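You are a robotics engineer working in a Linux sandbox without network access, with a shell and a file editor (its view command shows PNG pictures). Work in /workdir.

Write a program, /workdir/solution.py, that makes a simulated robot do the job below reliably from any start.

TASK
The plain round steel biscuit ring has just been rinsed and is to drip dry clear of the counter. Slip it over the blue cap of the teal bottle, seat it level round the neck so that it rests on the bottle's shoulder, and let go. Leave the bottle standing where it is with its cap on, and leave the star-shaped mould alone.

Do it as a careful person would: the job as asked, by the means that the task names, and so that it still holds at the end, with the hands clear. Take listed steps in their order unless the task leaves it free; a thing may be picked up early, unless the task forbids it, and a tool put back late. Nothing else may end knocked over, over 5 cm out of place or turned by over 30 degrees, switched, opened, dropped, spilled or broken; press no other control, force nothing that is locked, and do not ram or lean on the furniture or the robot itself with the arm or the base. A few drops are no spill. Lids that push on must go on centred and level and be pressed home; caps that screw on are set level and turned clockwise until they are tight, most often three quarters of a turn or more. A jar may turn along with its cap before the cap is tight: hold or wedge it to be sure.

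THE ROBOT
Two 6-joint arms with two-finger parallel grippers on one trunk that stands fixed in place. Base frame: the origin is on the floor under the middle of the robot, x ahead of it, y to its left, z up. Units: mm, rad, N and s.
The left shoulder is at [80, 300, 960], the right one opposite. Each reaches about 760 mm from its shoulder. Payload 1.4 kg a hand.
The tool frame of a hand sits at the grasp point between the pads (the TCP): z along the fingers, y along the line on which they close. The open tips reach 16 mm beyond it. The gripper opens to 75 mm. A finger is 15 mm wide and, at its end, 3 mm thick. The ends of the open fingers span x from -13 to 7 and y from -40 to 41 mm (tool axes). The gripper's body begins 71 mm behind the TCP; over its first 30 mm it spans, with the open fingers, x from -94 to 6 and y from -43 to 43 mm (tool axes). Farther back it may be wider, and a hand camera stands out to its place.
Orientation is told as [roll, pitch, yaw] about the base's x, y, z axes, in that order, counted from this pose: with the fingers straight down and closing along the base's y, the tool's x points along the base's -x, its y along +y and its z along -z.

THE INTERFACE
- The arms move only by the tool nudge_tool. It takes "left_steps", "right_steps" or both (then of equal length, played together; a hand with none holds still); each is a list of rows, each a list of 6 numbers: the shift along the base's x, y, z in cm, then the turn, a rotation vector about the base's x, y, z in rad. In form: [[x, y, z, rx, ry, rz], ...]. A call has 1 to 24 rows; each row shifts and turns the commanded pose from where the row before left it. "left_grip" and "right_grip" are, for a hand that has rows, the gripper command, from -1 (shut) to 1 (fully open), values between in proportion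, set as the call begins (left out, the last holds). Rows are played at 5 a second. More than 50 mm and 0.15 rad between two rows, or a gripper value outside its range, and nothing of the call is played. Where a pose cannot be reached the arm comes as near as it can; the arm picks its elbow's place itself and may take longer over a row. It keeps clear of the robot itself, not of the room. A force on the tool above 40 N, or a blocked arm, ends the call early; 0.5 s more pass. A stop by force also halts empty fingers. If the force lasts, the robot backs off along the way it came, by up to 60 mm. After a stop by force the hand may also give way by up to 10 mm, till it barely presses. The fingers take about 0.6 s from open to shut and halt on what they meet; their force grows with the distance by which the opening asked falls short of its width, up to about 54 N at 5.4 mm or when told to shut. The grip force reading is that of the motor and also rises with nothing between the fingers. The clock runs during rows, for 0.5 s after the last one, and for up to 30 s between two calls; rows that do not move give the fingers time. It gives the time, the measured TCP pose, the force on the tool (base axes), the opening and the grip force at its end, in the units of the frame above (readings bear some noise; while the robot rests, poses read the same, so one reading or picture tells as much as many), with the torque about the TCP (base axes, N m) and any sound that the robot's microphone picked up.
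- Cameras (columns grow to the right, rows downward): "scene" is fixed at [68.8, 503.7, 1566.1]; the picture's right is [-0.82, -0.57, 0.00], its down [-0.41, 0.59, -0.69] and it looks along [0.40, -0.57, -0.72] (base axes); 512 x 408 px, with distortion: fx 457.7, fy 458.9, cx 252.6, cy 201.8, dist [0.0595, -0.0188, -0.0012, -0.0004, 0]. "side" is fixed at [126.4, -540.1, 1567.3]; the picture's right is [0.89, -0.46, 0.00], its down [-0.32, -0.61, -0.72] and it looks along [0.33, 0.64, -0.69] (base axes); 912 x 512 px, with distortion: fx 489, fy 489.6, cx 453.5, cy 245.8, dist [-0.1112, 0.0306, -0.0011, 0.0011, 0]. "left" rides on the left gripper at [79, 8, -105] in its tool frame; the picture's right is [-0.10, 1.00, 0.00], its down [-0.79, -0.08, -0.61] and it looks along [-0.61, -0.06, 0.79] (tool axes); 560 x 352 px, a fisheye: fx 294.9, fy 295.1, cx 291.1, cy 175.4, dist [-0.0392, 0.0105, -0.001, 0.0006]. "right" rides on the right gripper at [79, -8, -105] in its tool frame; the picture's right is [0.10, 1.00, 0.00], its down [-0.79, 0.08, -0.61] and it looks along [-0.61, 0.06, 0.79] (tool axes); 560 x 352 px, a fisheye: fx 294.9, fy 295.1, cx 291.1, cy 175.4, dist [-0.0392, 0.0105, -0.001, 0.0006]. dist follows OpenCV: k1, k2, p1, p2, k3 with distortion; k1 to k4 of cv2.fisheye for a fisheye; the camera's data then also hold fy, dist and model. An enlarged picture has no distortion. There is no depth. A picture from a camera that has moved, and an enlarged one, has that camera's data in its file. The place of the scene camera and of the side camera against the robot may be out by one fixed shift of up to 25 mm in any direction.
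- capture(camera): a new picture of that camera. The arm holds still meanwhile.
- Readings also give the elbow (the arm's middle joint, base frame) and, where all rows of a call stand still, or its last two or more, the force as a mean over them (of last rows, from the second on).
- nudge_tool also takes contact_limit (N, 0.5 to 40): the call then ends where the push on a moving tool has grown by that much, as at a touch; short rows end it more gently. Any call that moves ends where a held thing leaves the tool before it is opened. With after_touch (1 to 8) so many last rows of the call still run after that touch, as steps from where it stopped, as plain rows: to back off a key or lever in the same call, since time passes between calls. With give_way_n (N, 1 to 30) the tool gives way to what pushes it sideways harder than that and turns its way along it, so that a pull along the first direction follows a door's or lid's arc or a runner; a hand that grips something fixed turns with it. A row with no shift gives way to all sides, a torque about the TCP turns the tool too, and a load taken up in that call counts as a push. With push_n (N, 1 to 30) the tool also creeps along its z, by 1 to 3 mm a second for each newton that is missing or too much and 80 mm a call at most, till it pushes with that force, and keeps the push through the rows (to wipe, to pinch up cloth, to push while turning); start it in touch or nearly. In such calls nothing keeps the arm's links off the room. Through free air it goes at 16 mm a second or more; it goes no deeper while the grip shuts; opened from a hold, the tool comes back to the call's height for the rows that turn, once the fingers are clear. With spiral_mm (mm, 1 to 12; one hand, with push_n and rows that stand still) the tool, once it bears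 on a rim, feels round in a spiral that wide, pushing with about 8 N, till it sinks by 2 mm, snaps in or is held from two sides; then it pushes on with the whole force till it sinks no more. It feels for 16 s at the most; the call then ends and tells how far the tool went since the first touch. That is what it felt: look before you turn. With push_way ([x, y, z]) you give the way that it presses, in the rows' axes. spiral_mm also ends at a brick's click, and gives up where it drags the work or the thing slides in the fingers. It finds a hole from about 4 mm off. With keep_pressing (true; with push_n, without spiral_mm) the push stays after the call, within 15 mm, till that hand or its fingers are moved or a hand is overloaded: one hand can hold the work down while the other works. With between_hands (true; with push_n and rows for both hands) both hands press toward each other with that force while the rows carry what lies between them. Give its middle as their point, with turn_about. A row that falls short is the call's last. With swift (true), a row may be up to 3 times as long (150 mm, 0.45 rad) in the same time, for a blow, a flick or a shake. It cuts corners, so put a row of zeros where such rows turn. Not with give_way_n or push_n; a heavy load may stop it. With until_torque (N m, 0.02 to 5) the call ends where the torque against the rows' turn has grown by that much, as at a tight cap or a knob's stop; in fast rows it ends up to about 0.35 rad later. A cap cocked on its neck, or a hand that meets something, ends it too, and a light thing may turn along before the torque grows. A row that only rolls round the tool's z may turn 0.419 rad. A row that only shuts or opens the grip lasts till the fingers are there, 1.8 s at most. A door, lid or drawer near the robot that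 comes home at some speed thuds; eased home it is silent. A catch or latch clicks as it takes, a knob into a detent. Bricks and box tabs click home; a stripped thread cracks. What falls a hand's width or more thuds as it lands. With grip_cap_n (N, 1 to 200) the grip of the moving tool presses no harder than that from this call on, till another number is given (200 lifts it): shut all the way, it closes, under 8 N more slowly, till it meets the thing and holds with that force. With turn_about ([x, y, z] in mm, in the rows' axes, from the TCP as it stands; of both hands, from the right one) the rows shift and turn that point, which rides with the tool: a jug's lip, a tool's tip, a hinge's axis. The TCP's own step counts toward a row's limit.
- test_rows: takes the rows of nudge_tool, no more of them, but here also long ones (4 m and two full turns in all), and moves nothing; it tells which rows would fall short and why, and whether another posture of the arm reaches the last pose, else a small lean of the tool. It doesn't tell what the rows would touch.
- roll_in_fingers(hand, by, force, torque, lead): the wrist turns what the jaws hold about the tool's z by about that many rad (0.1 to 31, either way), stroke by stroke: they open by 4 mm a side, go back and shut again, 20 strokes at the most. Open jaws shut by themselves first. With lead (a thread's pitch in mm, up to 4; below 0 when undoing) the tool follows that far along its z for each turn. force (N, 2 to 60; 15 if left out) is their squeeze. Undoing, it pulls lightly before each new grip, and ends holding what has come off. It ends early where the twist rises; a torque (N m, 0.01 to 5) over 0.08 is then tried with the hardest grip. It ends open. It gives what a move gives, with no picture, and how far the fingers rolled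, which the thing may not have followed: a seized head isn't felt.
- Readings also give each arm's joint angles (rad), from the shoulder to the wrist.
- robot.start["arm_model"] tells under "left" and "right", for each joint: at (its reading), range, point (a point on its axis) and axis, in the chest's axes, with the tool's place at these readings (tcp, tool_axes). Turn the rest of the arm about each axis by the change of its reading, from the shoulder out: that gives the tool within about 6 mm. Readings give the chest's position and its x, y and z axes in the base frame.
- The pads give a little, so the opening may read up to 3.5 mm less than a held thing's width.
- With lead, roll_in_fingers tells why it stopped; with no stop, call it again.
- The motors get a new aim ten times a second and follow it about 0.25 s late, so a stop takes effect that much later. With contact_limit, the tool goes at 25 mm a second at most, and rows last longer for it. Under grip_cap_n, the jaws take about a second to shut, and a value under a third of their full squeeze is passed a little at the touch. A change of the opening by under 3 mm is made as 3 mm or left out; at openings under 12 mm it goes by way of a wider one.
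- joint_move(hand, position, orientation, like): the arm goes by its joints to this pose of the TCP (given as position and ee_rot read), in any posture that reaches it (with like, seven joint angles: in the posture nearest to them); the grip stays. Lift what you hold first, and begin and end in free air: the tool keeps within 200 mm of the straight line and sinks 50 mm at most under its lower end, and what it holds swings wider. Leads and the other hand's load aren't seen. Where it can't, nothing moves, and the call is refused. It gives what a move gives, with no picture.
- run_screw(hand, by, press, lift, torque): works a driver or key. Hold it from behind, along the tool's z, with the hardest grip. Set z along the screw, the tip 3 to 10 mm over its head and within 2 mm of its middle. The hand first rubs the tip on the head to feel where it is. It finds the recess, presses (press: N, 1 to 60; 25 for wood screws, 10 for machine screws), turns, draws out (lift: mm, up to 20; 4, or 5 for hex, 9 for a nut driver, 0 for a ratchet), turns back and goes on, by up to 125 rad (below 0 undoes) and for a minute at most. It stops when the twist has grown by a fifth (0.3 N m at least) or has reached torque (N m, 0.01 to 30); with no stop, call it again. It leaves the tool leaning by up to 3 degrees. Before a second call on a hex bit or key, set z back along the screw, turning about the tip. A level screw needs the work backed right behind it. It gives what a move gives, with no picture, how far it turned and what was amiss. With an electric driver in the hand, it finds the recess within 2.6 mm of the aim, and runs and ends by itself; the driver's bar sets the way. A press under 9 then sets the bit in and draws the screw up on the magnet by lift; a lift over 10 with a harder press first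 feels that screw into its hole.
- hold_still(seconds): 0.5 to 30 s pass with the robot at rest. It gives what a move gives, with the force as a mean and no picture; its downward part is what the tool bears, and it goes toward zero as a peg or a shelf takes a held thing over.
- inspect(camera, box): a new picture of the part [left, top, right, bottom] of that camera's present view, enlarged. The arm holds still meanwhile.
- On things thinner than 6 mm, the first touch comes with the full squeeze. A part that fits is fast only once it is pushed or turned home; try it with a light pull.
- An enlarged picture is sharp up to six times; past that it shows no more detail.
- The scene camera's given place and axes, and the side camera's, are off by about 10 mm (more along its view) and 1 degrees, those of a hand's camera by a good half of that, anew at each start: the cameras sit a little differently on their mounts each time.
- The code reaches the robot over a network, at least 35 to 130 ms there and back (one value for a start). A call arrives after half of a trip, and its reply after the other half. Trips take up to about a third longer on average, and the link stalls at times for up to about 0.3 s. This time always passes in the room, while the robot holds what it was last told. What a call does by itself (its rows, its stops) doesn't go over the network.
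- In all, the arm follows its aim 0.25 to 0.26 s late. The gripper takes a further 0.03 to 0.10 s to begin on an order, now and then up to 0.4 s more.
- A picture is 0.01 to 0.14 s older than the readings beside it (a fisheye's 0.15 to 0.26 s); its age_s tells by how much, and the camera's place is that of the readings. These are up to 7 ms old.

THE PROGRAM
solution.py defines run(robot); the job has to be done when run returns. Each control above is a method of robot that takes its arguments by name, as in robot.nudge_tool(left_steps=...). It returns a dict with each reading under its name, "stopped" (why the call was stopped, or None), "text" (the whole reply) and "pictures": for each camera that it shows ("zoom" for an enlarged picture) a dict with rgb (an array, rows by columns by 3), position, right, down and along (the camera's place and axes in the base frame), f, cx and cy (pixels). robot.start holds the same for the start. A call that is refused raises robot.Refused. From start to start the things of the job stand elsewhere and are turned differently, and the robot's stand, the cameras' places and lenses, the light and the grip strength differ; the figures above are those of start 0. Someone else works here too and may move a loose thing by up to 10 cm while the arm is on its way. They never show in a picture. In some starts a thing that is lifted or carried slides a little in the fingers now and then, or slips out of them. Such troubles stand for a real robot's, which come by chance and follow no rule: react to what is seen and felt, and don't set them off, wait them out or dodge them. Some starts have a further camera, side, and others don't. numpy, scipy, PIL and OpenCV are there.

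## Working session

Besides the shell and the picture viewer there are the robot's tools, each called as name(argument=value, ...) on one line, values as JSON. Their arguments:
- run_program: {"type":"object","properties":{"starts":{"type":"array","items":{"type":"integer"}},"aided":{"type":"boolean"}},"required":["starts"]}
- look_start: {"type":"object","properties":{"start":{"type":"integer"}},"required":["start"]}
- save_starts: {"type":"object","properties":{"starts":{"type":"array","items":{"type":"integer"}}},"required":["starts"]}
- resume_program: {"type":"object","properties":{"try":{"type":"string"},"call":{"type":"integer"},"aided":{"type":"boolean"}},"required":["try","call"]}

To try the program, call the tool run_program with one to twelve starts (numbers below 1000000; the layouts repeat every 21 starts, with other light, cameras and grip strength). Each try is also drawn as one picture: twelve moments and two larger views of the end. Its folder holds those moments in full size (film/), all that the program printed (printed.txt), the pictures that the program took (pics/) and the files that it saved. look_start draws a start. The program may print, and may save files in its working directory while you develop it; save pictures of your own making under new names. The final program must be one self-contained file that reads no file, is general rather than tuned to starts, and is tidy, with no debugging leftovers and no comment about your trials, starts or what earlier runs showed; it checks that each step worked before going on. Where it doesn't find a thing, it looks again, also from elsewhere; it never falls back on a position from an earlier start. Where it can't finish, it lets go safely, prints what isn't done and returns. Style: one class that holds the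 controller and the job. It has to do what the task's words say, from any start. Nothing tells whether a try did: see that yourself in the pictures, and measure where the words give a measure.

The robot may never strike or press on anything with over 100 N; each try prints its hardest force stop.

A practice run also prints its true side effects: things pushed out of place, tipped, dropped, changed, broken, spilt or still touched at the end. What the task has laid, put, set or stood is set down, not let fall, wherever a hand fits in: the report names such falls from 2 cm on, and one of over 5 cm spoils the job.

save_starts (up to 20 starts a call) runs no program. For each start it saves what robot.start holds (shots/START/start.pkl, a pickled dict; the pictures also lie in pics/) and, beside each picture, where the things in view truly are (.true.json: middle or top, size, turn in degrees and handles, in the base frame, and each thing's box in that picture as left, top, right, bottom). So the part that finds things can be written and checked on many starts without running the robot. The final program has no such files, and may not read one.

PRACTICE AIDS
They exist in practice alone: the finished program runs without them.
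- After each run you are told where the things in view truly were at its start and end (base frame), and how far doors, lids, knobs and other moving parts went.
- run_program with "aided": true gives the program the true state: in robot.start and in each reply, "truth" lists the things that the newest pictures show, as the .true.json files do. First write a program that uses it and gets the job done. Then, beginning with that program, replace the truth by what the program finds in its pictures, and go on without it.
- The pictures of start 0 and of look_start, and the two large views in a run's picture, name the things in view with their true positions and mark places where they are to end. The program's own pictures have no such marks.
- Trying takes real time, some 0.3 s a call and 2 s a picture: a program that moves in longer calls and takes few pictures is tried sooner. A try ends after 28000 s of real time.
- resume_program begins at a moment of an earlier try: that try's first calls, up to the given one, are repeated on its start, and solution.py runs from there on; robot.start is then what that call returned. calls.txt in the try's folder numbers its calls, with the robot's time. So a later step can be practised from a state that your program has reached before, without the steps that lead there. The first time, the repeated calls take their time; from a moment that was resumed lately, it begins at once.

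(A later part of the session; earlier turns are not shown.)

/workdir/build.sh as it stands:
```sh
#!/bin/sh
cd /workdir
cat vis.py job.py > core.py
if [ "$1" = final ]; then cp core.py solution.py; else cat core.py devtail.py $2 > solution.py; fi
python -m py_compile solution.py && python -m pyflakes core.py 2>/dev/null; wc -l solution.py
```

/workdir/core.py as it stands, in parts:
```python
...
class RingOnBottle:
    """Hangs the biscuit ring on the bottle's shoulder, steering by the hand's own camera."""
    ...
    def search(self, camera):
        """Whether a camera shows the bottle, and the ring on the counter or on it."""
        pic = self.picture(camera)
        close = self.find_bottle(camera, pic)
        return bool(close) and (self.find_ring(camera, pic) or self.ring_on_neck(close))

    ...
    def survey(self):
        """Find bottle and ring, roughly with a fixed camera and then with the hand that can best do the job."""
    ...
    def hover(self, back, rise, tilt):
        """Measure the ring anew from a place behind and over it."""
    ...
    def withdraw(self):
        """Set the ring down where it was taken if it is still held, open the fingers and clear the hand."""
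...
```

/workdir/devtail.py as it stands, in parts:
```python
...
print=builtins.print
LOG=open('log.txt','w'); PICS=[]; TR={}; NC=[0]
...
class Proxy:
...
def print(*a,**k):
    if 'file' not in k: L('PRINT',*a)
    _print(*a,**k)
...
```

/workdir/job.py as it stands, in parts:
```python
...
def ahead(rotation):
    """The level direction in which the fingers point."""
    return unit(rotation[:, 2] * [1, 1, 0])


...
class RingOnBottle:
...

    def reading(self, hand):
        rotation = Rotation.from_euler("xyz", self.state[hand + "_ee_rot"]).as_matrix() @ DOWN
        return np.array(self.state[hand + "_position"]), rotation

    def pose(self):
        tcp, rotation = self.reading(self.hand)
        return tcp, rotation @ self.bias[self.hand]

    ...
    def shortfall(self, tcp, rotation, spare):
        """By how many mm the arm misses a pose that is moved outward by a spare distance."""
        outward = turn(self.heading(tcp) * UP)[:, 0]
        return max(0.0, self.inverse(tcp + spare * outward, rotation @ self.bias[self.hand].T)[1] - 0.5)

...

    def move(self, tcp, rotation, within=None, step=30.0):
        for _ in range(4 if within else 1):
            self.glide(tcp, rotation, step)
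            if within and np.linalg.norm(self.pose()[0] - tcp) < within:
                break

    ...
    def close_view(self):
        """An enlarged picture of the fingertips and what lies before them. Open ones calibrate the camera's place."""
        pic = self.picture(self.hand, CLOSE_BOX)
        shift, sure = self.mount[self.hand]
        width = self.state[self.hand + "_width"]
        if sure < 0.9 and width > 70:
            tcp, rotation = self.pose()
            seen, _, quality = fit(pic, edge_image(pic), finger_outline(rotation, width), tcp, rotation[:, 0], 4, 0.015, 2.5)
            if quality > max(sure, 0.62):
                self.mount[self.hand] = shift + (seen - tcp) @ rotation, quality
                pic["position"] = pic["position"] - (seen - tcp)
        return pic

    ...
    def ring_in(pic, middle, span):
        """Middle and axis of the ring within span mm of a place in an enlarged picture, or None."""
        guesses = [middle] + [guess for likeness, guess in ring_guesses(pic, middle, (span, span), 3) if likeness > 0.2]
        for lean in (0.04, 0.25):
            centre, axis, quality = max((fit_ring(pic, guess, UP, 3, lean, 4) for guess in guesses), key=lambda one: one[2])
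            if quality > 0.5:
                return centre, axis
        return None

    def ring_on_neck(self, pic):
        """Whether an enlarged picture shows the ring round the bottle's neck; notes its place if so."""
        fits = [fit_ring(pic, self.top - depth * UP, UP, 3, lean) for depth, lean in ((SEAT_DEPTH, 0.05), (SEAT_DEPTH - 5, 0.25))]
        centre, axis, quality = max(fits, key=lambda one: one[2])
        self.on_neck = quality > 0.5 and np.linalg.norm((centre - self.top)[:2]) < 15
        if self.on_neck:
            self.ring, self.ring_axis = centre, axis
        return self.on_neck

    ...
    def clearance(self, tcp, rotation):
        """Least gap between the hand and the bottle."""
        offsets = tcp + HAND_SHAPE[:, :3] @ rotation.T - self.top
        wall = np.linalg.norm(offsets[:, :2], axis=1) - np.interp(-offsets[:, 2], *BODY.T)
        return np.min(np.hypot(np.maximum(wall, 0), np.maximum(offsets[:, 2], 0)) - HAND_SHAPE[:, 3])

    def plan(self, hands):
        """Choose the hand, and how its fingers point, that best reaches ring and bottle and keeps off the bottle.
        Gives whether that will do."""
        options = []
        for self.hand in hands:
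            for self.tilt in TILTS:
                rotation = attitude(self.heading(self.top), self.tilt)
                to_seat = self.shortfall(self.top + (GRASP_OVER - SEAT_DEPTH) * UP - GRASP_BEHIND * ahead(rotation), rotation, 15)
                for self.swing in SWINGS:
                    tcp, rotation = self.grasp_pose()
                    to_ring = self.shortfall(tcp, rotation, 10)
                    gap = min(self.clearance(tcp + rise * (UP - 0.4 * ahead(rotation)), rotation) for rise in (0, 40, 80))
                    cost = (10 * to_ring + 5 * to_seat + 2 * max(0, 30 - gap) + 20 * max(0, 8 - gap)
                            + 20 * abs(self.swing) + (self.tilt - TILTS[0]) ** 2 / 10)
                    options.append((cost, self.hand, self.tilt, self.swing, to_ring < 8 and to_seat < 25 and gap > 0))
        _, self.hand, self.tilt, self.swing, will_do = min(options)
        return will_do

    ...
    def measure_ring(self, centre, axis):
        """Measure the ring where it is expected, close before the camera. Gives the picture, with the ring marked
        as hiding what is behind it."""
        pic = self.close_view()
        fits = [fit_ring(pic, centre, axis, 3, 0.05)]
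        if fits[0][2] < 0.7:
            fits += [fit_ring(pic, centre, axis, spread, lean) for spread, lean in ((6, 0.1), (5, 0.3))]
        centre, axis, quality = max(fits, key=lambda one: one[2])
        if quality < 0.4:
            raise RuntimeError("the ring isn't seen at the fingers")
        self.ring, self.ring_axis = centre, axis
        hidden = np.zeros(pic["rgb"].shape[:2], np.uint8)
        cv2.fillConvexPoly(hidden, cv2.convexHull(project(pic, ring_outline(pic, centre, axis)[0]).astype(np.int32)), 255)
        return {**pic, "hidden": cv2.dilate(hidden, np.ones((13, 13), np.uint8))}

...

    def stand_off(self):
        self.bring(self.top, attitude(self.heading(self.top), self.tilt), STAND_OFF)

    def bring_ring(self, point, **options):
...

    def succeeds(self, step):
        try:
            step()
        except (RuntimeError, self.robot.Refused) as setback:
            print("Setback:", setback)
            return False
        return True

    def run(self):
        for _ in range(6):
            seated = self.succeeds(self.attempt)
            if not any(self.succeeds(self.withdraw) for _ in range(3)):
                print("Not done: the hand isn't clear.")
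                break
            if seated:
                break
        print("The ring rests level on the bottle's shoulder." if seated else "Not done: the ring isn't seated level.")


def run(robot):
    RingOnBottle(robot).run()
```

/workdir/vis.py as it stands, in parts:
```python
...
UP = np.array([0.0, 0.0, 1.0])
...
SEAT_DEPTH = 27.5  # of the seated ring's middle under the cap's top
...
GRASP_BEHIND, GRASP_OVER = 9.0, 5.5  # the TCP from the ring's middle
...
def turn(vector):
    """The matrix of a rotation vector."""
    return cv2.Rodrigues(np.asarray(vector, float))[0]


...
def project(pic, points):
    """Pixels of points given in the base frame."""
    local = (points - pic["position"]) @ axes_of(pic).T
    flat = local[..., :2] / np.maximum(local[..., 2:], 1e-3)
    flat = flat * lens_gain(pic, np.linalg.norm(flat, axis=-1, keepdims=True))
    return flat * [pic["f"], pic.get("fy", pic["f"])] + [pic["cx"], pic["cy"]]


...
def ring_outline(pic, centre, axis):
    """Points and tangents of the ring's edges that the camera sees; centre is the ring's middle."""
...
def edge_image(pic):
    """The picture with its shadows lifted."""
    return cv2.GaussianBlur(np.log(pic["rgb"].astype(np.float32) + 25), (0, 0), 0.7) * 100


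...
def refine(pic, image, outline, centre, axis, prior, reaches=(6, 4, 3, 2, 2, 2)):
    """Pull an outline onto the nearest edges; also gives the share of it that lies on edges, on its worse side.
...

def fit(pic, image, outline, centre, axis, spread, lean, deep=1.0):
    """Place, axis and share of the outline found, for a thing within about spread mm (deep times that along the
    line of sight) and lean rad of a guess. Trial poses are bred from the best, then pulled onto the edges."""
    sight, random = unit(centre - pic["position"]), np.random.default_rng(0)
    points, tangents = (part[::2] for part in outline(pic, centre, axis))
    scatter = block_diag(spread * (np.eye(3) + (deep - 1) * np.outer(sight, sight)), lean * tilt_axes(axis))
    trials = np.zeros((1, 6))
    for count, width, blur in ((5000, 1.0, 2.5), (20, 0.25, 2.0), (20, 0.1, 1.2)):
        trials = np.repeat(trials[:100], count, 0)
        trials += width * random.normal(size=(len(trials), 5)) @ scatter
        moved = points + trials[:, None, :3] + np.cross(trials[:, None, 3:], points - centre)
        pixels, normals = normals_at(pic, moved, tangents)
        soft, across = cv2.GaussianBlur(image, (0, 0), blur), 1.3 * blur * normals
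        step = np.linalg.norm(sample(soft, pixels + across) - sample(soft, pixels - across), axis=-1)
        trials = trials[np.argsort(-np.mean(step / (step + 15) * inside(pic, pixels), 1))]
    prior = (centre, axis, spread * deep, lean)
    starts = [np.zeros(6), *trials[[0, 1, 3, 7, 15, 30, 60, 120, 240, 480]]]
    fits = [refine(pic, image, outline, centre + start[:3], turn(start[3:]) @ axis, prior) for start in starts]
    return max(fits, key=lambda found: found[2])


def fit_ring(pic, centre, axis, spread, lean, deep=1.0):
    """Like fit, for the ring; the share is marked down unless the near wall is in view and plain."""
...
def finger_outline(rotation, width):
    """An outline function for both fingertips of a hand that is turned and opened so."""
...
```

```bash
cd /workdir && python - <<'EOF'
v=open('vis.py').read(); j=open('job.py').read()
def rep(s,a,b):
    assert s.count(a)==1,(s.count(a),a)
    return s.replace(a,b)
v=rep(v,'''def fit(pic, image, outline, centre''','''def best_of(fits):
    return max(fits, key=lambda found: found[2])


def fit(pic, image, outline, centre''')
v=rep(v,'''    fits = [refine(pic, image, outline, centre + start[:3], turn(start[3:]) @ axis, prior) for start in starts]
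    return max(fits, key=lambda found: found[2])
''','''    return best_of(refine(pic, image, outline, centre + start[:3], turn(start[3:]) @ axis, prior) for start in starts)
''')
j=rep(j,'''            seen, _, quality = fit(pic, edge_image(pic), finger_outline(rotation, width), tcp, rotation[:, 0], 4, 0.015, 2.5)
''','''            outline = finger_outline(rotation, width)
            seen, _, quality = fit(pic, edge_image(pic), outline, tcp, rotation[:, 0], 4, 0.015, 2.5)
''')
j=rep(j,'''max((fit_ring(pic, guess, UP, 3, lean, 4) for guess in guesses), key=lambda one: one[2])''','''best_of(fit_ring(pic, guess, UP, 3, lean, 4) for guess in guesses)''')
j=rep(j,'''        fits = [fit_ring(pic, self.top - depth * UP, UP, 3, lean) for depth, lean in ((SEAT_DEPTH, 0.05), (SEAT_DEPTH - 5, 0.25))]
        centre, axis, quality = max(fits, key=lambda one: one[2])
''','''        centre, axis, quality = best_of(fit_ring(pic, self.top - depth * UP, UP, 3, lean)
                                        for depth, lean in ((SEAT_DEPTH, 0.05), (SEAT_DEPTH - 5, 0.25)))
''')
j=rep(j,'''        centre, axis, quality = max(fits, key=lambda one: one[2])
''','''        centre, axis, quality = best_of(fits)
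''')
j=rep(j,'''                to_seat = self.shortfall(self.top + (GRASP_OVER - SEAT_DEPTH) * UP - GRASP_BEHIND * ahead(rotation), rotation, 15)
''','''                seat = self.top + (GRASP_OVER - SEAT_DEPTH) * UP - GRASP_BEHIND * ahead(rotation)
                to_seat = self.shortfall(seat, rotation, 15)
''')
j=rep(j,'''                    gap = min(self.clearance(tcp + rise * (UP - 0.4 * ahead(rotation)), rotation) for rise in (0, 40, 80))
''','''                    way_in = UP - 0.4 * ahead(rotation)
                    gap = min(self.clearance(tcp + rise * way_in, rotation) for rise in (0, 40, 80))
''')
j=rep(j,'''        cv2.fillConvexPoly(hidden, cv2.convexHull(project(pic, ring_outline(pic, centre, axis)[0]).astype(np.int32)), 255)
''','''        edges = project(pic, ring_outline(pic, centre, axis)[0])
        cv2.fillConvexPoly(hidden, cv2.convexHull(edges.astype(np.int32)), 255)
''')
j=rep(j,'''    def reading(self, hand):
''','''    def reading(self, hand):
        """A hand's TCP and tool axes as the motors tell them."""
''')
j=rep(j,'''    def pose(self):
''','''    def pose(self):
        """The working hand's TCP and its true tool axes."""
''')
j=rep(j,'''    def move(self, tcp, rotation, within=None, step=30.0):
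''','''    def move(self, tcp, rotation, within=None, step=30.0):
        """Go to a pose at step mm a row, and again while the TCP isn't within so many mm of it."""
''')
j=rep(j,'''    def stand_off(self):
''','''    def stand_off(self):
        """Face the bottle with the open fingers a little behind and over its cap."""
''')
j=rep(j,'''    def succeeds(self, step):
''','''    def succeeds(self, step):
        """Run a step; a setback in it is printed and gives False."""
''')
j=rep(j,'''    def run(self):
''','''    def run(self):
        """Attempt the job till it is done, clearing the hand after each go, and print how it ended."""
''')
open('vis.py','w').write(v); open('job.py','w').write(j)
EOF
./build.sh final; awk 'length>120 {print FILENAME":"FNR": "$0}' solution.py; python -m pyflakes solution.py; python -m pycodestyle --max-line-length=120 solution.py 2>&1 | head; sed -n '300,840p' solution.py
```

```text
845 solution.py
python3.13: No module named pycodestyle
    wall standing on the brighter counter; best first."""
    steps = [np.arange(-s, s + 1, 2.5) for s in span]
    centres = middle + np.stack(np.meshgrid(*steps, [0.0]), -1).reshape(-1, 3)
    centres = centres[inside(pic, project(pic, centres), 6)]
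    angles = np.linspace(-np.pi, np.pi, 24, endpoint=False)
    wall, _ = arc(RING_RADIUS, 0, angles)
    rise = -np.outer(np.cos(angles), UP)
    pattern = np.stack([wall - 4 * rise, wall, wall + 4 * rise]
                       + [wall * (1 + gap / RING_RADIUS) + rise * RING_HEIGHT / 2 for gap in (5, 9, 13)]
                       + [wall * [0.1, 0.5, 0]], 1)
    broad = np.abs(np.cos(angles)) > 0.45
    image = np.log(pic["rgb"].astype(np.float32) + 10)
    likeness = np.zeros(len(centres))
    for first in range(0, len(centres), 4000):
        part = slice(first, first + 4000)
        values = sample(image, around(pic, centres[part], pattern.reshape(-1, 3))).reshape(-1, 24, 7, 3)
        step = values[:, :, 3:6].mean(2) - values[:, :, :3].mean(2)
        darker = step.mean(-1).reshape(-1, 8, 3).mean(-1)
        rough = values[:, broad, :3].mean(-1).std(-1).mean(1)
        tinted = np.ptp(step.mean(1), axis=-1)
        hollow = values[:, :, 6].mean((1, 2)) - values[:, :, :3].mean((1, 2, 3))
        likeness[part] = (np.minimum(darker, 0.4).mean(1) + np.minimum(hollow, 0.2)
                          - 2 * rough - np.maximum(tinted - 0.1, 0))
    guesses = []
    while len(guesses) < count and likeness.size and likeness.max() > 0:
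        best = likeness.argmax()
        guesses.append((float(likeness[best]), centres[best]))
        likeness[np.linalg.norm(centres - centres[best], axis=1) < 25] = 0
    return guesses


def attitude(azimuth, tilt):
    """Tool axes with the fingers tilted from straight down toward an azimuth, closing level."""
    return turn(azimuth * UP) @ turn([0, -np.radians(tilt), 0]) @ DOWN


def ahead(rotation):
    """The level direction in which the fingers point."""
    return unit(rotation[:, 2] * [1, 1, 0])


def degrees_off(axis, other=UP):
    return np.degrees(np.arccos(np.clip(axis @ other, -1, 1)))


class RingOnBottle:
    """Hangs the biscuit ring on the bottle's shoulder, steering by the hand's own camera."""

    def __init__(self, robot):
        self.robot = robot
        self.state = dict(robot.start)
        self.fixed_cameras = [name for name in ("scene", "side") if name in robot.start["pictures"]]
        self.models = {hand: {key: np.array(value, float) for key, value in robot.start["arm_model"][hand].items()}
                       for hand in HANDS}
        self.bias = {hand: np.eye(3) for hand in HANDS}  # from the tool's axes as read to the true ones
        self.mount = {hand: (np.zeros(3), 0.0) for hand in HANDS}  # the camera's shift, and how sure it is
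        self.aim = {hand: self.reading(hand) for hand in HANDS}
        self.hand, self.tilt, self.swing = HANDS[0], TILTS[0], 0.0
        self.top, self.bottle_axis = None, UP  # top: the middle of the cap's top
        self.ring, self.ring_axis = None, UP
        self.on_neck = False
        self.held = None  # the ring's middle and axis in the tool's frame
        self.taken_at = None

    # ----- the arm

    def reading(self, hand):
        """A hand's TCP and tool axes as the motors tell them."""
        rotation = Rotation.from_euler("xyz", self.state[hand + "_ee_rot"]).as_matrix() @ DOWN
        return np.array(self.state[hand + "_position"]), rotation

    def pose(self):
        """The working hand's TCP and its true tool axes."""
        tcp, rotation = self.reading(self.hand)
        return tcp, rotation @ self.bias[self.hand]

    def heading(self, point):
        """Azimuth of a point from the arm's first joint."""
        offset = point - self.models[self.hand]["point"][0] - self.state["chest position"]
        return np.arctan2(offset[1], offset[0])

    def forward(self, angles):
        """TCP, tool axes and Jacobian at these joint angles."""
        model, rotation, shift, axes, points = self.models[self.hand], np.eye(3), np.zeros(3), [], []
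        for axis, point, angle in zip(model["axis"], model["point"], angles - model["at"]):
            axes.append(rotation @ axis)
            points.append(rotation @ point + shift)
            rotation = rotation @ turn(axis * angle)
            shift = points[-1] - rotation @ point
        tcp = rotation @ model["tcp"] + shift
        jacobian = np.hstack([np.cross(axes, tcp - np.array(points)), LEVER * np.array(axes)]).T
        return tcp + self.state["chest position"], rotation @ model["tool_axes"].T, jacobian

    def inverse(self, tcp, rotation, angles=None):
        """Joint angles for a pose, and by how many mm they miss it."""
        if angles is None:
            angles = np.array(self.state[self.hand + "_joint angles"])
        for _ in range(40):
            at, axes, jacobian = self.forward(angles)
            miss = np.r_[tcp - at, LEVER * turn_of(rotation @ axes.T)]
            if np.linalg.norm(miss) < 0.02:
                break
            step = np.linalg.solve(jacobian.T @ jacobian + 25 * np.eye(7), jacobian.T @ miss)
            angles = np.clip(angles + step / max(1, np.abs(step).max() / 0.3), *self.models[self.hand]["range"].T)
        return angles, np.linalg.norm(miss)

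    def shortfall(self, tcp, rotation, spare):
        """By how many mm the arm misses a pose that is moved outward by a spare distance."""
        outward = turn(self.heading(tcp) * UP)[:, 0]
        return max(0.0, self.inverse(tcp + spare * outward, rotation @ self.bias[self.hand].T)[1] - 0.5)

    def play(self, poses, **options):
        """Send the commanded pose through these poses, in rows that are short enough."""
        rows, last = [], self.aim[self.hand]
        for pose in poses:
            row = np.r_[(pose[0] - last[0]) / 10, turn_of(pose[1] @ last[1].T)]
            parts = 1 + int(max(np.linalg.norm(row[:3]) / 4.8, np.linalg.norm(row[3:]) / 0.14))
            rows, last = rows + [(row / parts).tolist()] * parts, pose
        for first in range(0, len(rows), 24):
            self.state.update(self.robot.nudge_tool(**{self.hand + "_steps": rows[first:first + 24]}, **options))
            if self.state["stopped"]:
                self.aim[self.hand] = self.reading(self.hand)
                raise RuntimeError(self.state["stopped"])
        self.aim[self.hand] = last

    def glide(self, tcp, rotation, step):
        """One straight move, with each joint's command leading by what its friction holds back."""
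        start, start_rotation = self.reading(self.hand)
        swing = turn_of(rotation @ self.bias[self.hand].T @ start_rotation.T)
        angles = self.inverse(start, start_rotation)[0]
        lead = np.clip(self.inverse(*self.aim[self.hand], angles)[0] - angles, -LEAD_DOWN, LEAD_UP)
        count = int(np.ceil(max(0.1, np.linalg.norm(tcp - start) / step, np.linalg.norm(swing) / 0.09)))
        poses = []
        for share in np.arange(1, count + 1) / count:
            before = angles
            angles = self.inverse(start + share * (tcp - start), turn(share * swing) @ start_rotation, angles)[0]
            lead = np.select([angles - before > 1e-3, angles - before < -1e-3], [LEAD_UP, -LEAD_DOWN], lead)
            poses.append(self.forward(angles + lead)[:2])
        self.play(poses + poses[-1:] * 3)

    def move(self, tcp, rotation, within=None, step=30.0):
        """Go to a pose at step mm a row, and again while the TCP isn't within so many mm of it."""
        for _ in range(4 if within else 1):
            self.glide(tcp, rotation, step)
            if within and np.linalg.norm(self.pose()[0] - tcp) < within:
                break

    def bring(self, point, rotation, offset=np.zeros(3), **options):
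        """Bring a point of the tool's frame to a place, tilting the fingers out as far as the reach demands."""
        for extra in np.radians(np.arange(0, 21, 1.5)):
            tilted = turn(extra * np.cross(ahead(rotation), UP)) @ rotation
            if not self.shortfall(point - tilted @ offset, tilted, 4.0):
                return self.move(point - tilted @ offset, tilted, **options)
        raise RuntimeError("a place is out of reach")

    def wait(self, seconds):
        self.state.update(self.robot.hold_still(seconds=seconds))

    def set_grip(self, value, rows):
        self.play([self.aim[self.hand]] * rows, grip_cap_n=GRIP_FORCE, **{self.hand + "_grip": value})

    def stand_back(self, azimuth=0.0):
        """Raise the hand over everything on the counter and draw it in."""
        tcp, rotation = self.pose()
        height = self.state["chest position"][2] + 160
        if self.top is not None:
            height = max(height, self.top[2] + 80)
        if degrees_off(-rotation[:, 2]) < 10:
            self.move(tcp + 100 * UP, attitude(self.heading(tcp), 15))
        elif tcp[2] < height - 60:
            rise = height - 40 - tcp[2]
            self.bring(tcp + rise * (UP - 0.3 * ahead(rotation)), rotation)
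        rotation = attitude(azimuth, 35)
        base = self.models[self.hand]["point"][0] + self.state["chest position"]
        self.move(base * [1, 1, 0] + height * UP + 380 * ahead(rotation), rotation)

    # ----- the cameras

    def picture(self, camera, box=None):
        """A new picture; one from a hand has the camera's place corrected by what is known of its errors."""
        if box is None:
            pic = self.robot.capture(camera=camera)["pictures"][camera]
        else:
            pic = self.robot.inspect(camera=camera, box=box)["pictures"]["zoom"]
        pic = {**pic, **{key: np.array(pic[key], float) for key in ("position", "right", "down", "along")}}
        if camera in HANDS:
            tcp, rotation = self.reading(camera)
            mend = rotation @ self.bias[camera] @ rotation.T
            pic["position"] = tcp + mend @ (pic["position"] - tcp - rotation @ self.mount[camera][0])
            pic.update({key: mend @ pic[key] for key in ("right", "down", "along")})
        return pic

    def enlarge(self, camera, pic, point, size):
        """An enlarged picture of size mm to each side of a point."""
        middle = project(pic, point)
        half = max(20.0, size * pic["f"] / np.linalg.norm(point - pic["position"]))
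        box = np.clip([middle - half, middle + half], 0, pic["rgb"].shape[1::-1])
        return self.picture(camera, [int(edge) for edge in box.ravel()])

    def close_view(self):
        """An enlarged picture of the fingertips and what lies before them. Open ones calibrate the camera's place."""
        pic = self.picture(self.hand, CLOSE_BOX)
        shift, sure = self.mount[self.hand]
        width = self.state[self.hand + "_width"]
        if sure < 0.9 and width > 70:
            tcp, rotation = self.pose()
            outline = finger_outline(rotation, width)
            seen, _, quality = fit(pic, edge_image(pic), outline, tcp, rotation[:, 0], 4, 0.015, 2.5)
            if quality > max(sure, 0.62):
                self.mount[self.hand] = shift + (seen - tcp) @ rotation, quality
                pic["position"] = pic["position"] - (seen - tcp)
        return pic

    @staticmethod
    def bottle_in(pic):
        """Top of the bottle's cap and its axis in an enlarged picture, or None."""
        for _, guess in bottle_guesses(pic)[:2]:
            rough = fit(pic, colour_image(pic), bottle_outline, guess, UP, 3, 0.03, 4)
            fine = fit(pic, edge_image(pic), bottle_outline, *rough[:2], 2, 0.01, 3)
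            for top, axis, quality in (fine, rough):
                if quality > 0.5:
                    return top, axis
        return None

    @staticmethod
    def ring_in(pic, middle, span):
        """Middle and axis of the ring within span mm of a place in an enlarged picture, or None."""
        guesses = [middle] + [guess for likeness, guess in ring_guesses(pic, middle, (span, span), 3) if likeness > 0.2]
        for lean in (0.04, 0.25):
            centre, axis, quality = best_of(fit_ring(pic, guess, UP, 3, lean, 4) for guess in guesses)
            if quality > 0.5:
                return centre, axis
        return None

    def ring_on_neck(self, pic):
        """Whether an enlarged picture shows the ring round the bottle's neck; notes its place if so."""
        centre, axis, quality = best_of(fit_ring(pic, self.top - depth * UP, UP, 3, lean)
                                        for depth, lean in ((SEAT_DEPTH, 0.05), (SEAT_DEPTH - 5, 0.25)))
        self.on_neck = quality > 0.5 and np.linalg.norm((centre - self.top)[:2]) < 15
        if self.on_neck:
            self.ring, self.ring_axis = centre, axis
        return self.on_neck

    def find_bottle(self, camera, pic):
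        """Search a picture for the bottle; gives an enlarged picture of it, or None."""
        for _, guess in bottle_guesses(pic)[:2]:
            close = self.enlarge(camera, pic, guess - UP * BOTTLE_HEIGHT / 2, 100)
            found = self.bottle_in(close)
            if found:
                self.top, self.bottle_axis = found
                return close
        return None

    def find_ring(self, camera, pic):
        """Search the counter, as far as the arms reach, for the ring."""
        level = self.top - (BOTTLE_HEIGHT - RING_HEIGHT / 2) * UP
        for _, guess in ring_guesses(pic, level * UP + WORK_MIDDLE, WORK_SPAN):
            found = self.ring_in(self.enlarge(camera, pic, guess, 70), guess, 25)
            if found:
                (self.ring, self.ring_axis), self.on_neck = found, False
                return True
        return False

    def search(self, camera):
        """Whether a camera shows the bottle, and the ring on the counter or on it."""
        pic = self.picture(camera)
        close = self.find_bottle(camera, pic)
        return bool(close) and (self.find_ring(camera, pic) or self.ring_on_neck(close))

    def search_from_hand(self):
        """Whether the hand's camera, high before the counter and turned this way and that, shows both things."""
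        toward = self.heading(WORK_MIDDLE if self.ring is None else (self.ring + self.top) / 2)
        for azimuth in (toward, toward + 0.3, toward - 0.3):
            self.stand_back(azimuth)
            self.close_view()
            if self.search(self.hand):
                self.level_by(self.bottle_axis)
                return True
        return False

    def survey(self):
        """Find bottle and ring, roughly with a fixed camera and then with the hand that can best do the job."""
        if any(self.search(camera) for camera in self.fixed_cameras):
            self.plan(HANDS)
        first, second = sorted(HANDS, key=lambda hand: hand != self.hand)
        for hand, choice in ((first, HANDS), (second, [second]), (first, [first])):
            self.hand = hand
            if self.search_from_hand() and self.plan(choice) and self.hand == hand:
                return
            self.hand = hand
            self.stand_back()
        raise RuntimeError("the ring and the bottle were not both found within one hand's reach")

    def level_by(self, axis):
        """Take an axis that the hand's camera has seen as the true vertical, and correct all places by that."""
        if degrees_off(axis) > 12:
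            raise RuntimeError("the bottle isn't upright")
        tcp, rotation = self.reading(self.hand)
        mend = turn(np.cross(axis, UP))
        self.bias[self.hand] = rotation.T @ mend @ rotation @ self.bias[self.hand]
        self.top, self.ring = tcp + mend @ (self.top - tcp), tcp + mend @ (self.ring - tcp)
        self.bottle_axis, self.ring_axis = mend @ self.bottle_axis, mend @ self.ring_axis

    # ----- planning

    def grasp_pose(self):
        """The pose in which the pads lie against the ring's wall, on either side of it. Near the counter the hand
        has no room to follow more than a slight lean of the ring."""
        rotation = attitude(self.heading(self.ring) + self.swing, self.tilt)
        slant = np.cross(UP, self.ring_axis)
        lean = turn(slant if self.on_neck else slant / max(1, np.linalg.norm(slant) / 0.05))
        return self.ring + lean @ (GRASP_OVER * UP - GRASP_BEHIND * ahead(rotation)), lean @ rotation

    def clearance(self, tcp, rotation):
        """Least gap between the hand and the bottle."""
        offsets = tcp + HAND_SHAPE[:, :3] @ rotation.T - self.top
        wall = np.linalg.norm(offsets[:, :2], axis=1) - np.interp(-offsets[:, 2], *BODY.T)
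        return np.min(np.hypot(np.maximum(wall, 0), np.maximum(offsets[:, 2], 0)) - HAND_SHAPE[:, 3])

    def plan(self, hands):
        """Choose the hand, and how its fingers point, that best reaches ring and bottle and keeps off the bottle.
        Gives whether that will do."""
        options = []
        for self.hand in hands:
            for self.tilt in TILTS:
                rotation = attitude(self.heading(self.top), self.tilt)
                seat = self.top + (GRASP_OVER - SEAT_DEPTH) * UP - GRASP_BEHIND * ahead(rotation)
                to_seat = self.shortfall(seat, rotation, 15)
                for self.swing in SWINGS:
                    tcp, rotation = self.grasp_pose()
                    to_ring = self.shortfall(tcp, rotation, 10)
                    way_in = UP - 0.4 * ahead(rotation)
                    gap = min(self.clearance(tcp + rise * way_in, rotation) for rise in (0, 40, 80))
                    cost = (10 * to_ring + 5 * to_seat + 2 * max(0, 30 - gap) + 20 * max(0, 8 - gap)
                            + 20 * abs(self.swing) + (self.tilt - TILTS[0]) ** 2 / 10)
                    options.append((cost, self.hand, self.tilt, self.swing, to_ring < 8 and to_seat < 25 and gap > 0))
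        _, self.hand, self.tilt, self.swing, will_do = min(options)
        return will_do

    # ----- taking the ring

    def hover(self, back, rise, tilt):
        """Measure the ring anew from a place behind and over it."""
        tcp, rotation = self.grasp_pose()
        self.bring(tcp + rise * UP - back * ahead(rotation), attitude(self.heading(self.ring) + self.swing, tilt))
        found = self.ring_in(self.close_view(), self.ring, 45)
        if not found or np.linalg.norm(found[0] - self.ring) > 35:
            raise RuntimeError("the ring isn't where it was")
        self.ring, self.ring_axis = found
        if degrees_off(self.ring_axis) < 5:
            self.level_by(self.ring_axis)

    def measure_ring(self, centre, axis):
        """Measure the ring where it is expected, close before the camera. Gives the picture, with the ring marked
        as hiding what is behind it."""
        pic = self.close_view()
        fits = [fit_ring(pic, centre, axis, 3, 0.05)]
        if fits[0][2] < 0.7:
            fits += [fit_ring(pic, centre, axis, spread, lean) for spread, lean in ((6, 0.1), (5, 0.3))]
        centre, axis, quality = best_of(fits)
        if quality < 0.4:
            raise RuntimeError("the ring isn't seen at the fingers")
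        self.ring, self.ring_axis = centre, axis
        hidden = np.zeros(pic["rgb"].shape[:2], np.uint8)
        edges = project(pic, ring_outline(pic, centre, axis)[0])
        cv2.fillConvexPoly(hidden, cv2.convexHull(edges.astype(np.int32)), 255)
        return {**pic, "hidden": cv2.dilate(hidden, np.ones((13, 13), np.uint8))}

    def holds(self):
        return self.held is not None and 40 < self.state[self.hand + "_width"] < 58

    def sight_held(self):
        """Measure how the ring sits in the fingers; gives the picture."""
        if not self.holds():
            raise RuntimeError("the ring isn't in the fingers")
        tcp, rotation = self.pose()
        pic = self.measure_ring(tcp + rotation @ self.held[0], rotation @ self.held[1])
        self.held = (self.ring - tcp) @ rotation, self.ring_axis @ rotation
        return pic

    def grasp(self):
        """Bring the pads to either side of the ring and shut them."""
        for _ in range(4):
            self.bring(*self.grasp_pose(), within=2.0, step=10)
            self.measure_ring(self.ring, self.ring_axis)
            miss = np.linalg.norm(self.grasp_pose()[0] - self.pose()[0])
            if miss < 3.0:
                break
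        if miss > 7:
            raise RuntimeError("the fingers didn't get round the ring")
        self.set_grip(-1, 6)
        tcp, rotation = self.taken_at = self.pose()
        self.held = (self.ring - tcp) @ rotation, self.ring_axis @ rotation
        self.sight_held()

    def pick(self):
        """Lift the ring off the counter, higher than the bottle."""
        self.hover(50, 100, 38)
        self.hover(15, 40, self.tilt)
        self.grasp()
        self.top[2] = self.ring[2] - RING_HEIGHT / 2 + BOTTLE_HEIGHT
        self.bring(self.ring + (BOTTLE_HEIGHT + OVER_CAP - RING_HEIGHT / 2) * UP, self.pose()[1], self.held[0], step=20)

    def retake(self):
        """Take hold of the ring where it hangs askew on the bottle."""
        self.swing = 0.0
        tcp, rotation = self.grasp_pose()
        self.bring(tcp + 35 * UP - 15 * ahead(rotation), rotation)
        self.measure_ring(self.ring, self.ring_axis)
        self.grasp()

    # ----- at the bottle

    def stand_off(self):
        """Face the bottle with the open fingers a little behind and over its cap."""
        self.bring(self.top, attitude(self.heading(self.top), self.tilt), STAND_OFF)

    def bring_ring(self, point, **options):
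        """Bring the held ring's middle to a place on the bottle's axis, with the ring level."""
        rotation = attitude(self.heading(self.top), self.tilt)
        self.bring(point, turn(np.cross(rotation @ self.held[1], UP)) @ rotation, self.held[0], **options)

    def face_bottle(self):
        """Come over the bottle and measure it, following it if it has been moved; gives the picture."""
        for camera in (self.hand, self.hand, *self.fixed_cameras, self.hand):
            if self.held:
                self.bring_ring(self.top + OVER_CAP * UP)
                pic = self.sight_held()
            else:
                self.stand_off()
                pic = self.close_view()
            found = self.bottle_in(pic)
            if found and np.linalg.norm(found[0] - self.top) < 30:
                self.top, self.bottle_axis = found
                return pic
            height = self.top[2]
            self.find_bottle(camera, self.picture(camera))
            self.top[2] = max(height, self.top[2])
        raise RuntimeError("the bottle isn't where it was")

    def lie(self):
        """How far the ring is off the bottle's axis, its depth under the cap's top and its tilt."""
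        offset, axis = self.top - self.ring, self.bottle_axis
        return np.linalg.norm(np.cross(offset, axis)), offset @ axis, degrees_off(self.ring_axis, axis)

    def carry(self, depth, **options):
        """Bring the ring, level, onto the bottle's axis at a depth under the cap's top; gives how it then lies."""
        self.level_by(self.bottle_axis)
        self.bring_ring(self.top - depth * UP, **options)
        pic = self.sight_held()
        *found, quality = fit(pic, edge_image(pic), bottle_outline, self.top, UP, 3, 0.01)
        if quality < 0.5:
            found = self.bottle_in(pic)
            if not found:
                raise RuntimeError("the bottle isn't seen behind the ring")
        self.top, self.bottle_axis = found
        return self.lie()

    def slip_over(self):
        """Centre the ring over the cap."""
        self.face_bottle()
        for _ in range(4):
            if self.carry(-20, within=3.0)[0] < 5:
                return
        raise RuntimeError("the ring couldn't be centred over the cap")

    def seat(self):
        """Lower the ring round the neck, true it there, press it lightly onto the shoulder and let go."""
        for _ in range(4):
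            off, _, tilt = self.carry(SEAT_DEPTH - 8, within=2.0, step=10)
            if off < 2.5 and tilt < 2:
                break
        for press in (4, 7, 10, 13):
            off, depth, tilt = self.carry(SEAT_DEPTH + press, step=4)
            if depth > SEAT_DEPTH - 0.8:
                break
        if depth < SEAT_DEPTH - 8 or off > 10:
            raise RuntimeError("the ring didn't go down onto the shoulder")
        self.release()

    def release(self):
        self.held = None
        self.set_grip(1, 4)

    def check(self):
        """Draw the hand off, give the ring time to settle and see whether it lies level on the shoulder."""
        self.stand_off()
        self.wait(5)
        if not self.ring_on_neck(self.face_bottle()):
            raise RuntimeError("the ring isn't on the bottle")
        _, depth, tilt = self.lie()
        return depth > SEAT_DEPTH - 4 and tilt < 4

    # ----- the job

    def attempt(self):
        """One go at the job, from wherever the ring is."""
        self.survey()
        if self.on_neck:
            self.check()
        else:
            self.pick()
            self.slip_over()
        for _ in range(4):
            if not self.held:
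                self.retake()
            self.seat()
            if self.check():
                return
        raise RuntimeError("the ring hangs askew on the bottle")

    def withdraw(self):
        """Set the ring down where it was taken if it is still held, open the fingers and clear the hand."""
        self.wait(1)
        if self.holds() and np.linalg.norm(self.pose()[0] - self.taken_at[0]) > 8:
            tcp, rotation = self.taken_at
            self.bring(self.pose()[0] + 45 * UP, self.pose()[1], step=10)
            self.stand_back(self.heading(tcp))
            self.bring(tcp + 60 * UP, rotation)
            self.bring(tcp, rotation, step=8)
        self.release()
        self.stand_back()

    def succeeds(self, step):
        """Run a step; a setback in it is printed and gives False."""
        try:
            step()
        except (RuntimeError, self.robot.Refused) as setback:
            print("Setback:", setback)
            return False
        return True

    def run(self):
        """Attempt the job till it is done, clearing the hand after each go, and print how it ended."""
        for _ in range(6):
            seated = self.succeeds(self.attempt)
            if not any(self.succeeds(self.withdraw) for _ in range(3)):
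                print("Not done: the hand isn't clear.")
                break
            if seated:
                break
python3.13: No module named pyflakes
```

```bash
cd /workdir && cat > exp4.py <<'EOF'

def run(robot):
    j=RingOnBottle(Proxy(robot))
    j.survey()
    true=j.ring.copy()
    for k,(back,rise,tilt) in enumerate(((50,100,38),(15,40,j.tilt))):
        j.ring=true+np.array([40.,-133,0]); j.ring_axis=UP; j.swing=0.0
        L('STAR',k)
        try:
            j.hover(back,rise,tilt); print('ACCEPTED',j.ring)
        except RuntimeError as e: print('rejected:',e)
    j.withdraw()
    pickle.dump(PICS,open('pics.pkl','wb')); LOG.close()
EOF
./build.sh dev exp4.py
python - <<'EOF'
import re,glob,numpy as np
# quality of fits that are not the ring (error > 60 mm) in the search logs
bad=[]
for f in glob.glob('/workdir/runs/01[5689]*/log.txt'):
    L=open(f).read().split('\n')
    for a,b in zip(L,L[1:]):
        m=re.search(r'fit ring \[(.*?)\] err \[(.*?)\]',a)
        if m and '-> q' in b:
            p=np.array(m.group(1).split(),float); e=np.array(m.group(2).split(),float)
            if np.linalg.norm(e)>70 and p[2]<950 and np.linalg.norm(p-e)>1: bad.append((float(b.split()[-1]),f[14:25],p))
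bad.sort(key=lambda x:-x[0]); print(len(bad)); [print(b) for b in bad[:12]]
EOF
```

```text
926 solution.py
1760
(0.87, '019_start27', array([581.6,   5.1, 917.8]))
(0.86, '019_start27', array([584.5,   9.9, 916.8]))
(0.85, '019_start27', array([581.5,   5.1, 917.9]))
(0.85, '019_start21', array([574.3,   3. , 911.1]))
(0.84, '018_start22', array([572.9,  87.8, 919.1]))
(0.84, '018_start22', array([573. ,  87.5, 919. ]))
(0.83, '018_start22', array([572.9,  87.1, 919.3]))
(0.83, '018_start22', array([572.8,  87.1, 919.4]))
(0.83, '018_start22', array([573. ,  87.8, 919. ]))
(0.82, '018_start22', array([573. ,  87.5, 919. ]))
(0.8, '019_start27', array([583.4,   5. , 905.3]))
(0.8, '019_start27', array([583.4,   5. , 905.3]))
```

run_program(starts=[24,29,3], aided=true)

```text
start 24: the program ran to its end; ended at 27 s after 17 calls; force stops 0; side effects: none; picture: runs/020_start24/film.png
truly, at the start (base frame, mm): round biscuit mould middle [640.0, -110.0, 909.0], turned -90.0 degrees; hand gel bottle middle [580.0, 20.0, 958.0], turned -90.0 degrees; debit card middle [570.0, -200.0, 900.0], turned -78.0 degrees; coin middle [600.0, -350.0, 901.0], turned -90.0 degrees; pastel tray middle [630.0, 300.0, 907.0], turned -90.0 degrees; fried pastel middle [629.0, 300.0, 916.0], turned -87.0 degrees; fried pastel middle [630.0, 409.0, 916.0], turned -88.0 degrees; fried pastel middle [632.0, 192.0, 916.0], turned -85.0 degrees; star biscuit mould middle [680.0, -243.0, 909.0], turned -90.0 degrees; lid middle [580.0, 20.0, 1011.0], turned -90.0 degrees; terminal clear key middle [757.0, -292.0, 931.0], slid to -0.0 (shut 0.0, open 4.0); terminal zero key middle [757.0, -320.0, 931.0], slid to -0.0 (shut 0.0, open 4.0); terminal confirm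 key middle [757.0, -348.0, 931.0], slid to -0.0 (shut 0.0, open 4.0); warm display switch middle [579.0, 630.0, 945.0], turned to 0.0 degrees (shut 0.0, open 60.0); terminal seven key middle [782.0, -292.0, 931.0], slid to -0.0 (shut 0.0, open 4.0); terminal eight key middle [782.0, -320.0, 931.0], slid to -0.0 (shut 0.0, open 4.0)
truly, at the end (base frame, mm): round biscuit mould middle [640.0, -110.0, 909.0], turned -90.0 degrees; hand gel bottle middle [580.0, 20.0, 958.0], turned -90.0 degrees; pastel tray middle [630.0, 300.0, 907.0], turned -90.0 degrees; fried pastel middle [629.0, 300.0, 916.0], turned -87.0 degrees; fried pastel middle [630.0, 409.0, 916.0], turned -88.0 degrees; fried pastel middle [632.0, 192.0, 916.0], turned -85.0 degrees; debit card middle [570.0, -200.0, 900.0], turned -78.0 degrees; coin middle [600.0, -350.0, 901.0], turned -90.0 degrees; star biscuit mould middle [680.0, -243.0, 909.0], turned -90.0 degrees; lid middle [580.0, 20.0, 1011.0], turned -90.0 degrees; terminal clear key middle [757.0, -292.0, 931.0], slid to -0.0 (shut 0.0, open 4.0); terminal zero key middle [757.0, -320.0, 931.0], slid to -0.0 (shut 0.0, open 4.0); terminal confirm key middle [757.0, -348.0, 931.0], slid to -0.0 (shut 0.0, open 4.0); warm display switch middle [579.0, 630.0, 945.0], turned to 0.0 degrees (shut 0.0, open 60.0); terminal seven key middle [782.0, -292.0, 931.0], slid to -0.0 (shut 0.0, open 4.0); terminal eight key middle [782.0, -320.0, 931.0], slid to -0.0 (shut 0.0, open 4.0)
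truly, parts that move: terminal clear key slides from 0 (shut) to 4 (open) mm: -0 at the start, -0 to -0 on the way, -0 at the end; terminal zero key slides from 0 (shut) to 4 (open) mm: -0 at the start, -0 to -0 on the way, -0 at the end; terminal confirm key slides from 0 (shut) to 4 (open) mm: -0 at the start, -0 to -0 on the way, -0 at the end; warm display switch turns from 0 (shut) to 60 (open) degrees: 0 at the start, 0 to 0 on the way, 0 at the end; terminal seven key slides from 0 (shut) to 4 (open) mm: -0 at the start, -0 to -0 on the way, -0 at the end; terminal eight key slides from 0 (shut) to 4 (open) mm: -0 at the start, -0 to -0 on the way, -0 at the end; terminal four key slides from 0 (shut) to 4 (open) mm: -0 at the start, -0 to -0 on the way, -0 at the end; terminal nine key slides from 0 (shut) to 4 (open) mm: -0 at the start, -0 to -0 on the way, -0 at the end
rejected: the ring isn't where it was
rejected: the ring isn't where it was

start 29: the program ran to its end; ended at 36 s after 24 calls; force stops 0; side effects: none; picture: runs/020_start29/film.png
truly, at the start (base frame, mm): round biscuit mould middle [640.0, -110.0, 909.0], turned -90.0 degrees; hand gel bottle middle [580.0, 20.0, 958.0], turned -90.0 degrees; debit card middle [570.0, -200.0, 900.0], turned -78.0 degrees; coin middle [600.0, -350.0, 901.0], turned -90.0 degrees; pastel tray middle [630.0, 300.0, 907.0], turned -90.0 degrees; fried pastel middle [629.0, 300.0, 916.0], turned -87.0 degrees; fried pastel middle [630.0, 409.0, 916.0], turned -88.0 degrees; fried pastel middle [632.0, 192.0, 916.0], turned -85.0 degrees; star biscuit mould middle [680.0, -243.0, 909.0], turned -90.0 degrees; lid middle [580.0, 20.0, 1011.0], turned -90.0 degrees; terminal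 clear key middle [757.0, -292.0, 931.0], slid to -0.0 (shut 0.0, open 4.0); terminal zero key middle [757.0, -320.0, 931.0], slid to -0.0 (shut 0.0, open 4.0); terminal confirm key middle [757.0, -348.0, 931.0], slid to -0.0 (shut 0.0, open 4.0); warm display switch middle [579.0, 630.0, 945.0], turned to 0.0 degrees (shut 0.0, open 60.0); terminal seven key middle [782.0, -292.0, 931.0], slid to -0.0 (shut 0.0, open 4.0); terminal eight key middle [782.0, -320.0, 931.0], slid to -0.0 (shut 0.0, open 4.0)
truly, at the end (base frame, mm): round biscuit mould middle [640.0, -110.0, 909.0], turned -90.0 degrees; hand gel bottle middle [580.0, 20.0, 958.0], turned -90.0 degrees; pastel tray middle [630.0, 300.0, 907.0], turned -90.0 degrees; fried pastel middle [629.0, 300.0, 916.0], turned -87.0 degrees; fried pastel middle [630.0, 409.0, 916.0], turned -88.0 degrees; fried pastel middle [632.0, 192.0, 916.0], turned -85.0 degrees; debit card middle [570.0, -200.0, 900.0], turned -78.0 degrees; coin middle [600.0, -350.0, 901.0], turned -90.0 degrees; star biscuit mould middle [680.0, -243.0, 909.0], turned -90.0 degrees; lid middle [580.0, 20.0, 1011.0], turned -90.0 degrees; terminal clear key middle [757.0, -292.0, 931.0], slid to -0.0 (shut 0.0, open 4.0); terminal zero key middle [757.0, -320.0, 931.0], slid to -0.0 (shut 0.0, open 4.0); terminal confirm key middle [757.0, -348.0, 931.0], slid to -0.0 (shut 0.0, open 4.0); warm display switch middle [579.0, 630.0, 945.0], turned to 0.0 degrees (shut 0.0, open 60.0); terminal seven key middle [782.0, -292.0, 931.0], slid to -0.0 (shut 0.0, open 4.0); terminal eight key middle [782.0, -320.0, 931.0], slid to -0.0 (shut 0.0, open 4.0)
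truly, parts that move: terminal clear key slides from 0 (shut) to 4 (open) mm: -0 at the start, -0 to -0 on the way, -0 at the end; terminal zero key slides from 0 (shut) to 4 (open) mm: -0 at the start, -0 to -0 on the way, -0 at the end; terminal confirm key slides from 0 (shut) to 4 (open) mm: -0 at the start, -0 to -0 on the way, -0 at the end; warm display switch turns from 0 (shut) to 60 (open) degrees: 0 at the start, 0 to 0 on the way, 0 at the end; terminal seven key slides from 0 (shut) to 4 (open) mm: -0 at the start, -0 to -0 on the way, -0 at the end; terminal eight key slides from 0 (shut) to 4 (open) mm: -0 at the start, -0 to -0 on the way, -0 at the end; terminal nine key slides from 0 (shut) to 4 (open) mm: -0 at the start, -0 to -0 on the way, -0 at the end; terminal four key slides from 0 (shut) to 4 (open) mm: -0 at the start, -0 to -0 on the way, -0 at the end
rejected: the ring isn't where it was
rejected: the ring isn't where it was

start 3: the program ran to its end; ended at 27 s after 17 calls; force stops 0; side effects: none; picture: runs/020_start3/film.png
truly, at the start (base frame, mm): round biscuit mould middle [640.0, -110.0, 909.0], turned -90.0 degrees; hand gel bottle middle [580.0, 20.0, 958.0], turned -90.0 degrees; debit card middle [570.0, -200.0, 900.0], turned -78.0 degrees; coin middle [600.0, -350.0, 901.0], turned -90.0 degrees; pastel tray middle [630.0, 300.0, 907.0], turned -90.0 degrees; fried pastel middle [629.0, 300.0, 916.0], turned -87.0 degrees; fried pastel middle [632.0, 192.0, 916.0], turned -85.0 degrees; fried pastel middle [630.0, 409.0, 916.0], turned -88.0 degrees; star biscuit mould middle [680.0, -243.0, 909.0], turned -90.0 degrees; lid middle [580.0, 20.0, 1011.0], turned -90.0 degrees; terminal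 clear key middle [757.0, -292.0, 931.0], slid to -0.0 (shut 0.0, open 4.0); terminal zero key middle [757.0, -320.0, 931.0], slid to -0.0 (shut 0.0, open 4.0); terminal confirm key middle [757.0, -348.0, 931.0], slid to -0.0 (shut 0.0, open 4.0); warm display switch middle [579.0, 630.0, 945.0], turned to 0.0 degrees (shut 0.0, open 60.0); terminal seven key middle [782.0, -292.0, 931.0], slid to -0.0 (shut 0.0, open 4.0); terminal eight key middle [782.0, -320.0, 931.0], slid to -0.0 (shut 0.0, open 4.0)
truly, at the end (base frame, mm): round biscuit mould middle [640.0, -110.0, 909.0], turned -90.0 degrees; hand gel bottle middle [580.0, 20.0, 958.0], turned -90.0 degrees; pastel tray middle [630.0, 300.0, 907.0], turned -90.0 degrees; fried pastel middle [629.0, 300.0, 916.0], turned -87.0 degrees; fried pastel middle [632.0, 192.0, 916.0], turned -85.0 degrees; fried pastel middle [630.0, 409.0, 916.0], turned -88.0 degrees; debit card middle [570.0, -200.0, 900.0], turned -78.0 degrees; coin middle [600.0, -350.0, 901.0], turned -90.0 degrees; star biscuit mould middle [680.0, -243.0, 909.0], turned -90.0 degrees; lid middle [580.0, 20.0, 1011.0], turned -90.0 degrees; terminal clear key middle [757.0, -292.0, 931.0], slid to -0.0 (shut 0.0, open 4.0); terminal zero key middle [757.0, -320.0, 931.0], slid to -0.0 (shut 0.0, open 4.0); terminal confirm key middle [757.0, -348.0, 931.0], slid to -0.0 (shut 0.0, open 4.0); warm display switch middle [579.0, 630.0, 945.0], turned to 0.0 degrees (shut 0.0, open 60.0); terminal seven key middle [782.0, -292.0, 931.0], slid to -0.0 (shut 0.0, open 4.0); terminal eight key middle [782.0, -320.0, 931.0], slid to -0.0 (shut 0.0, open 4.0)
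truly, parts that move: terminal clear key slides from 0 (shut) to 4 (open) mm: -0 at the start, -0 to -0 on the way, -0 at the end; terminal zero key slides from 0 (shut) to 4 (open) mm: -0 at the start, -0 to -0 on the way, -0 at the end; terminal confirm key slides from 0 (shut) to 4 (open) mm: -0 at the start, -0 to -0 on the way, -0 at the end; warm display switch turns from 0 (shut) to 60 (open) degrees: 0 at the start, 0 to 0 on the way, 0 at the end; terminal seven key slides from 0 (shut) to 4 (open) mm: -0 at the start, -0 to -0 on the way, -0 at the end; terminal eight key slides from 0 (shut) to 4 (open) mm: -0 at the start, -0 to -0 on the way, -0 at the end; terminal four key slides from 0 (shut) to 4 (open) mm: -0 at the start, -0 to -0 on the way, -0 at the end; terminal nine key slides from 0 (shut) to 4 (open) mm: -0 at the start, -0 to -0 on the way, -0 at the end
rejected: the ring isn't where it was
rejected: the ring isn't where it was
```

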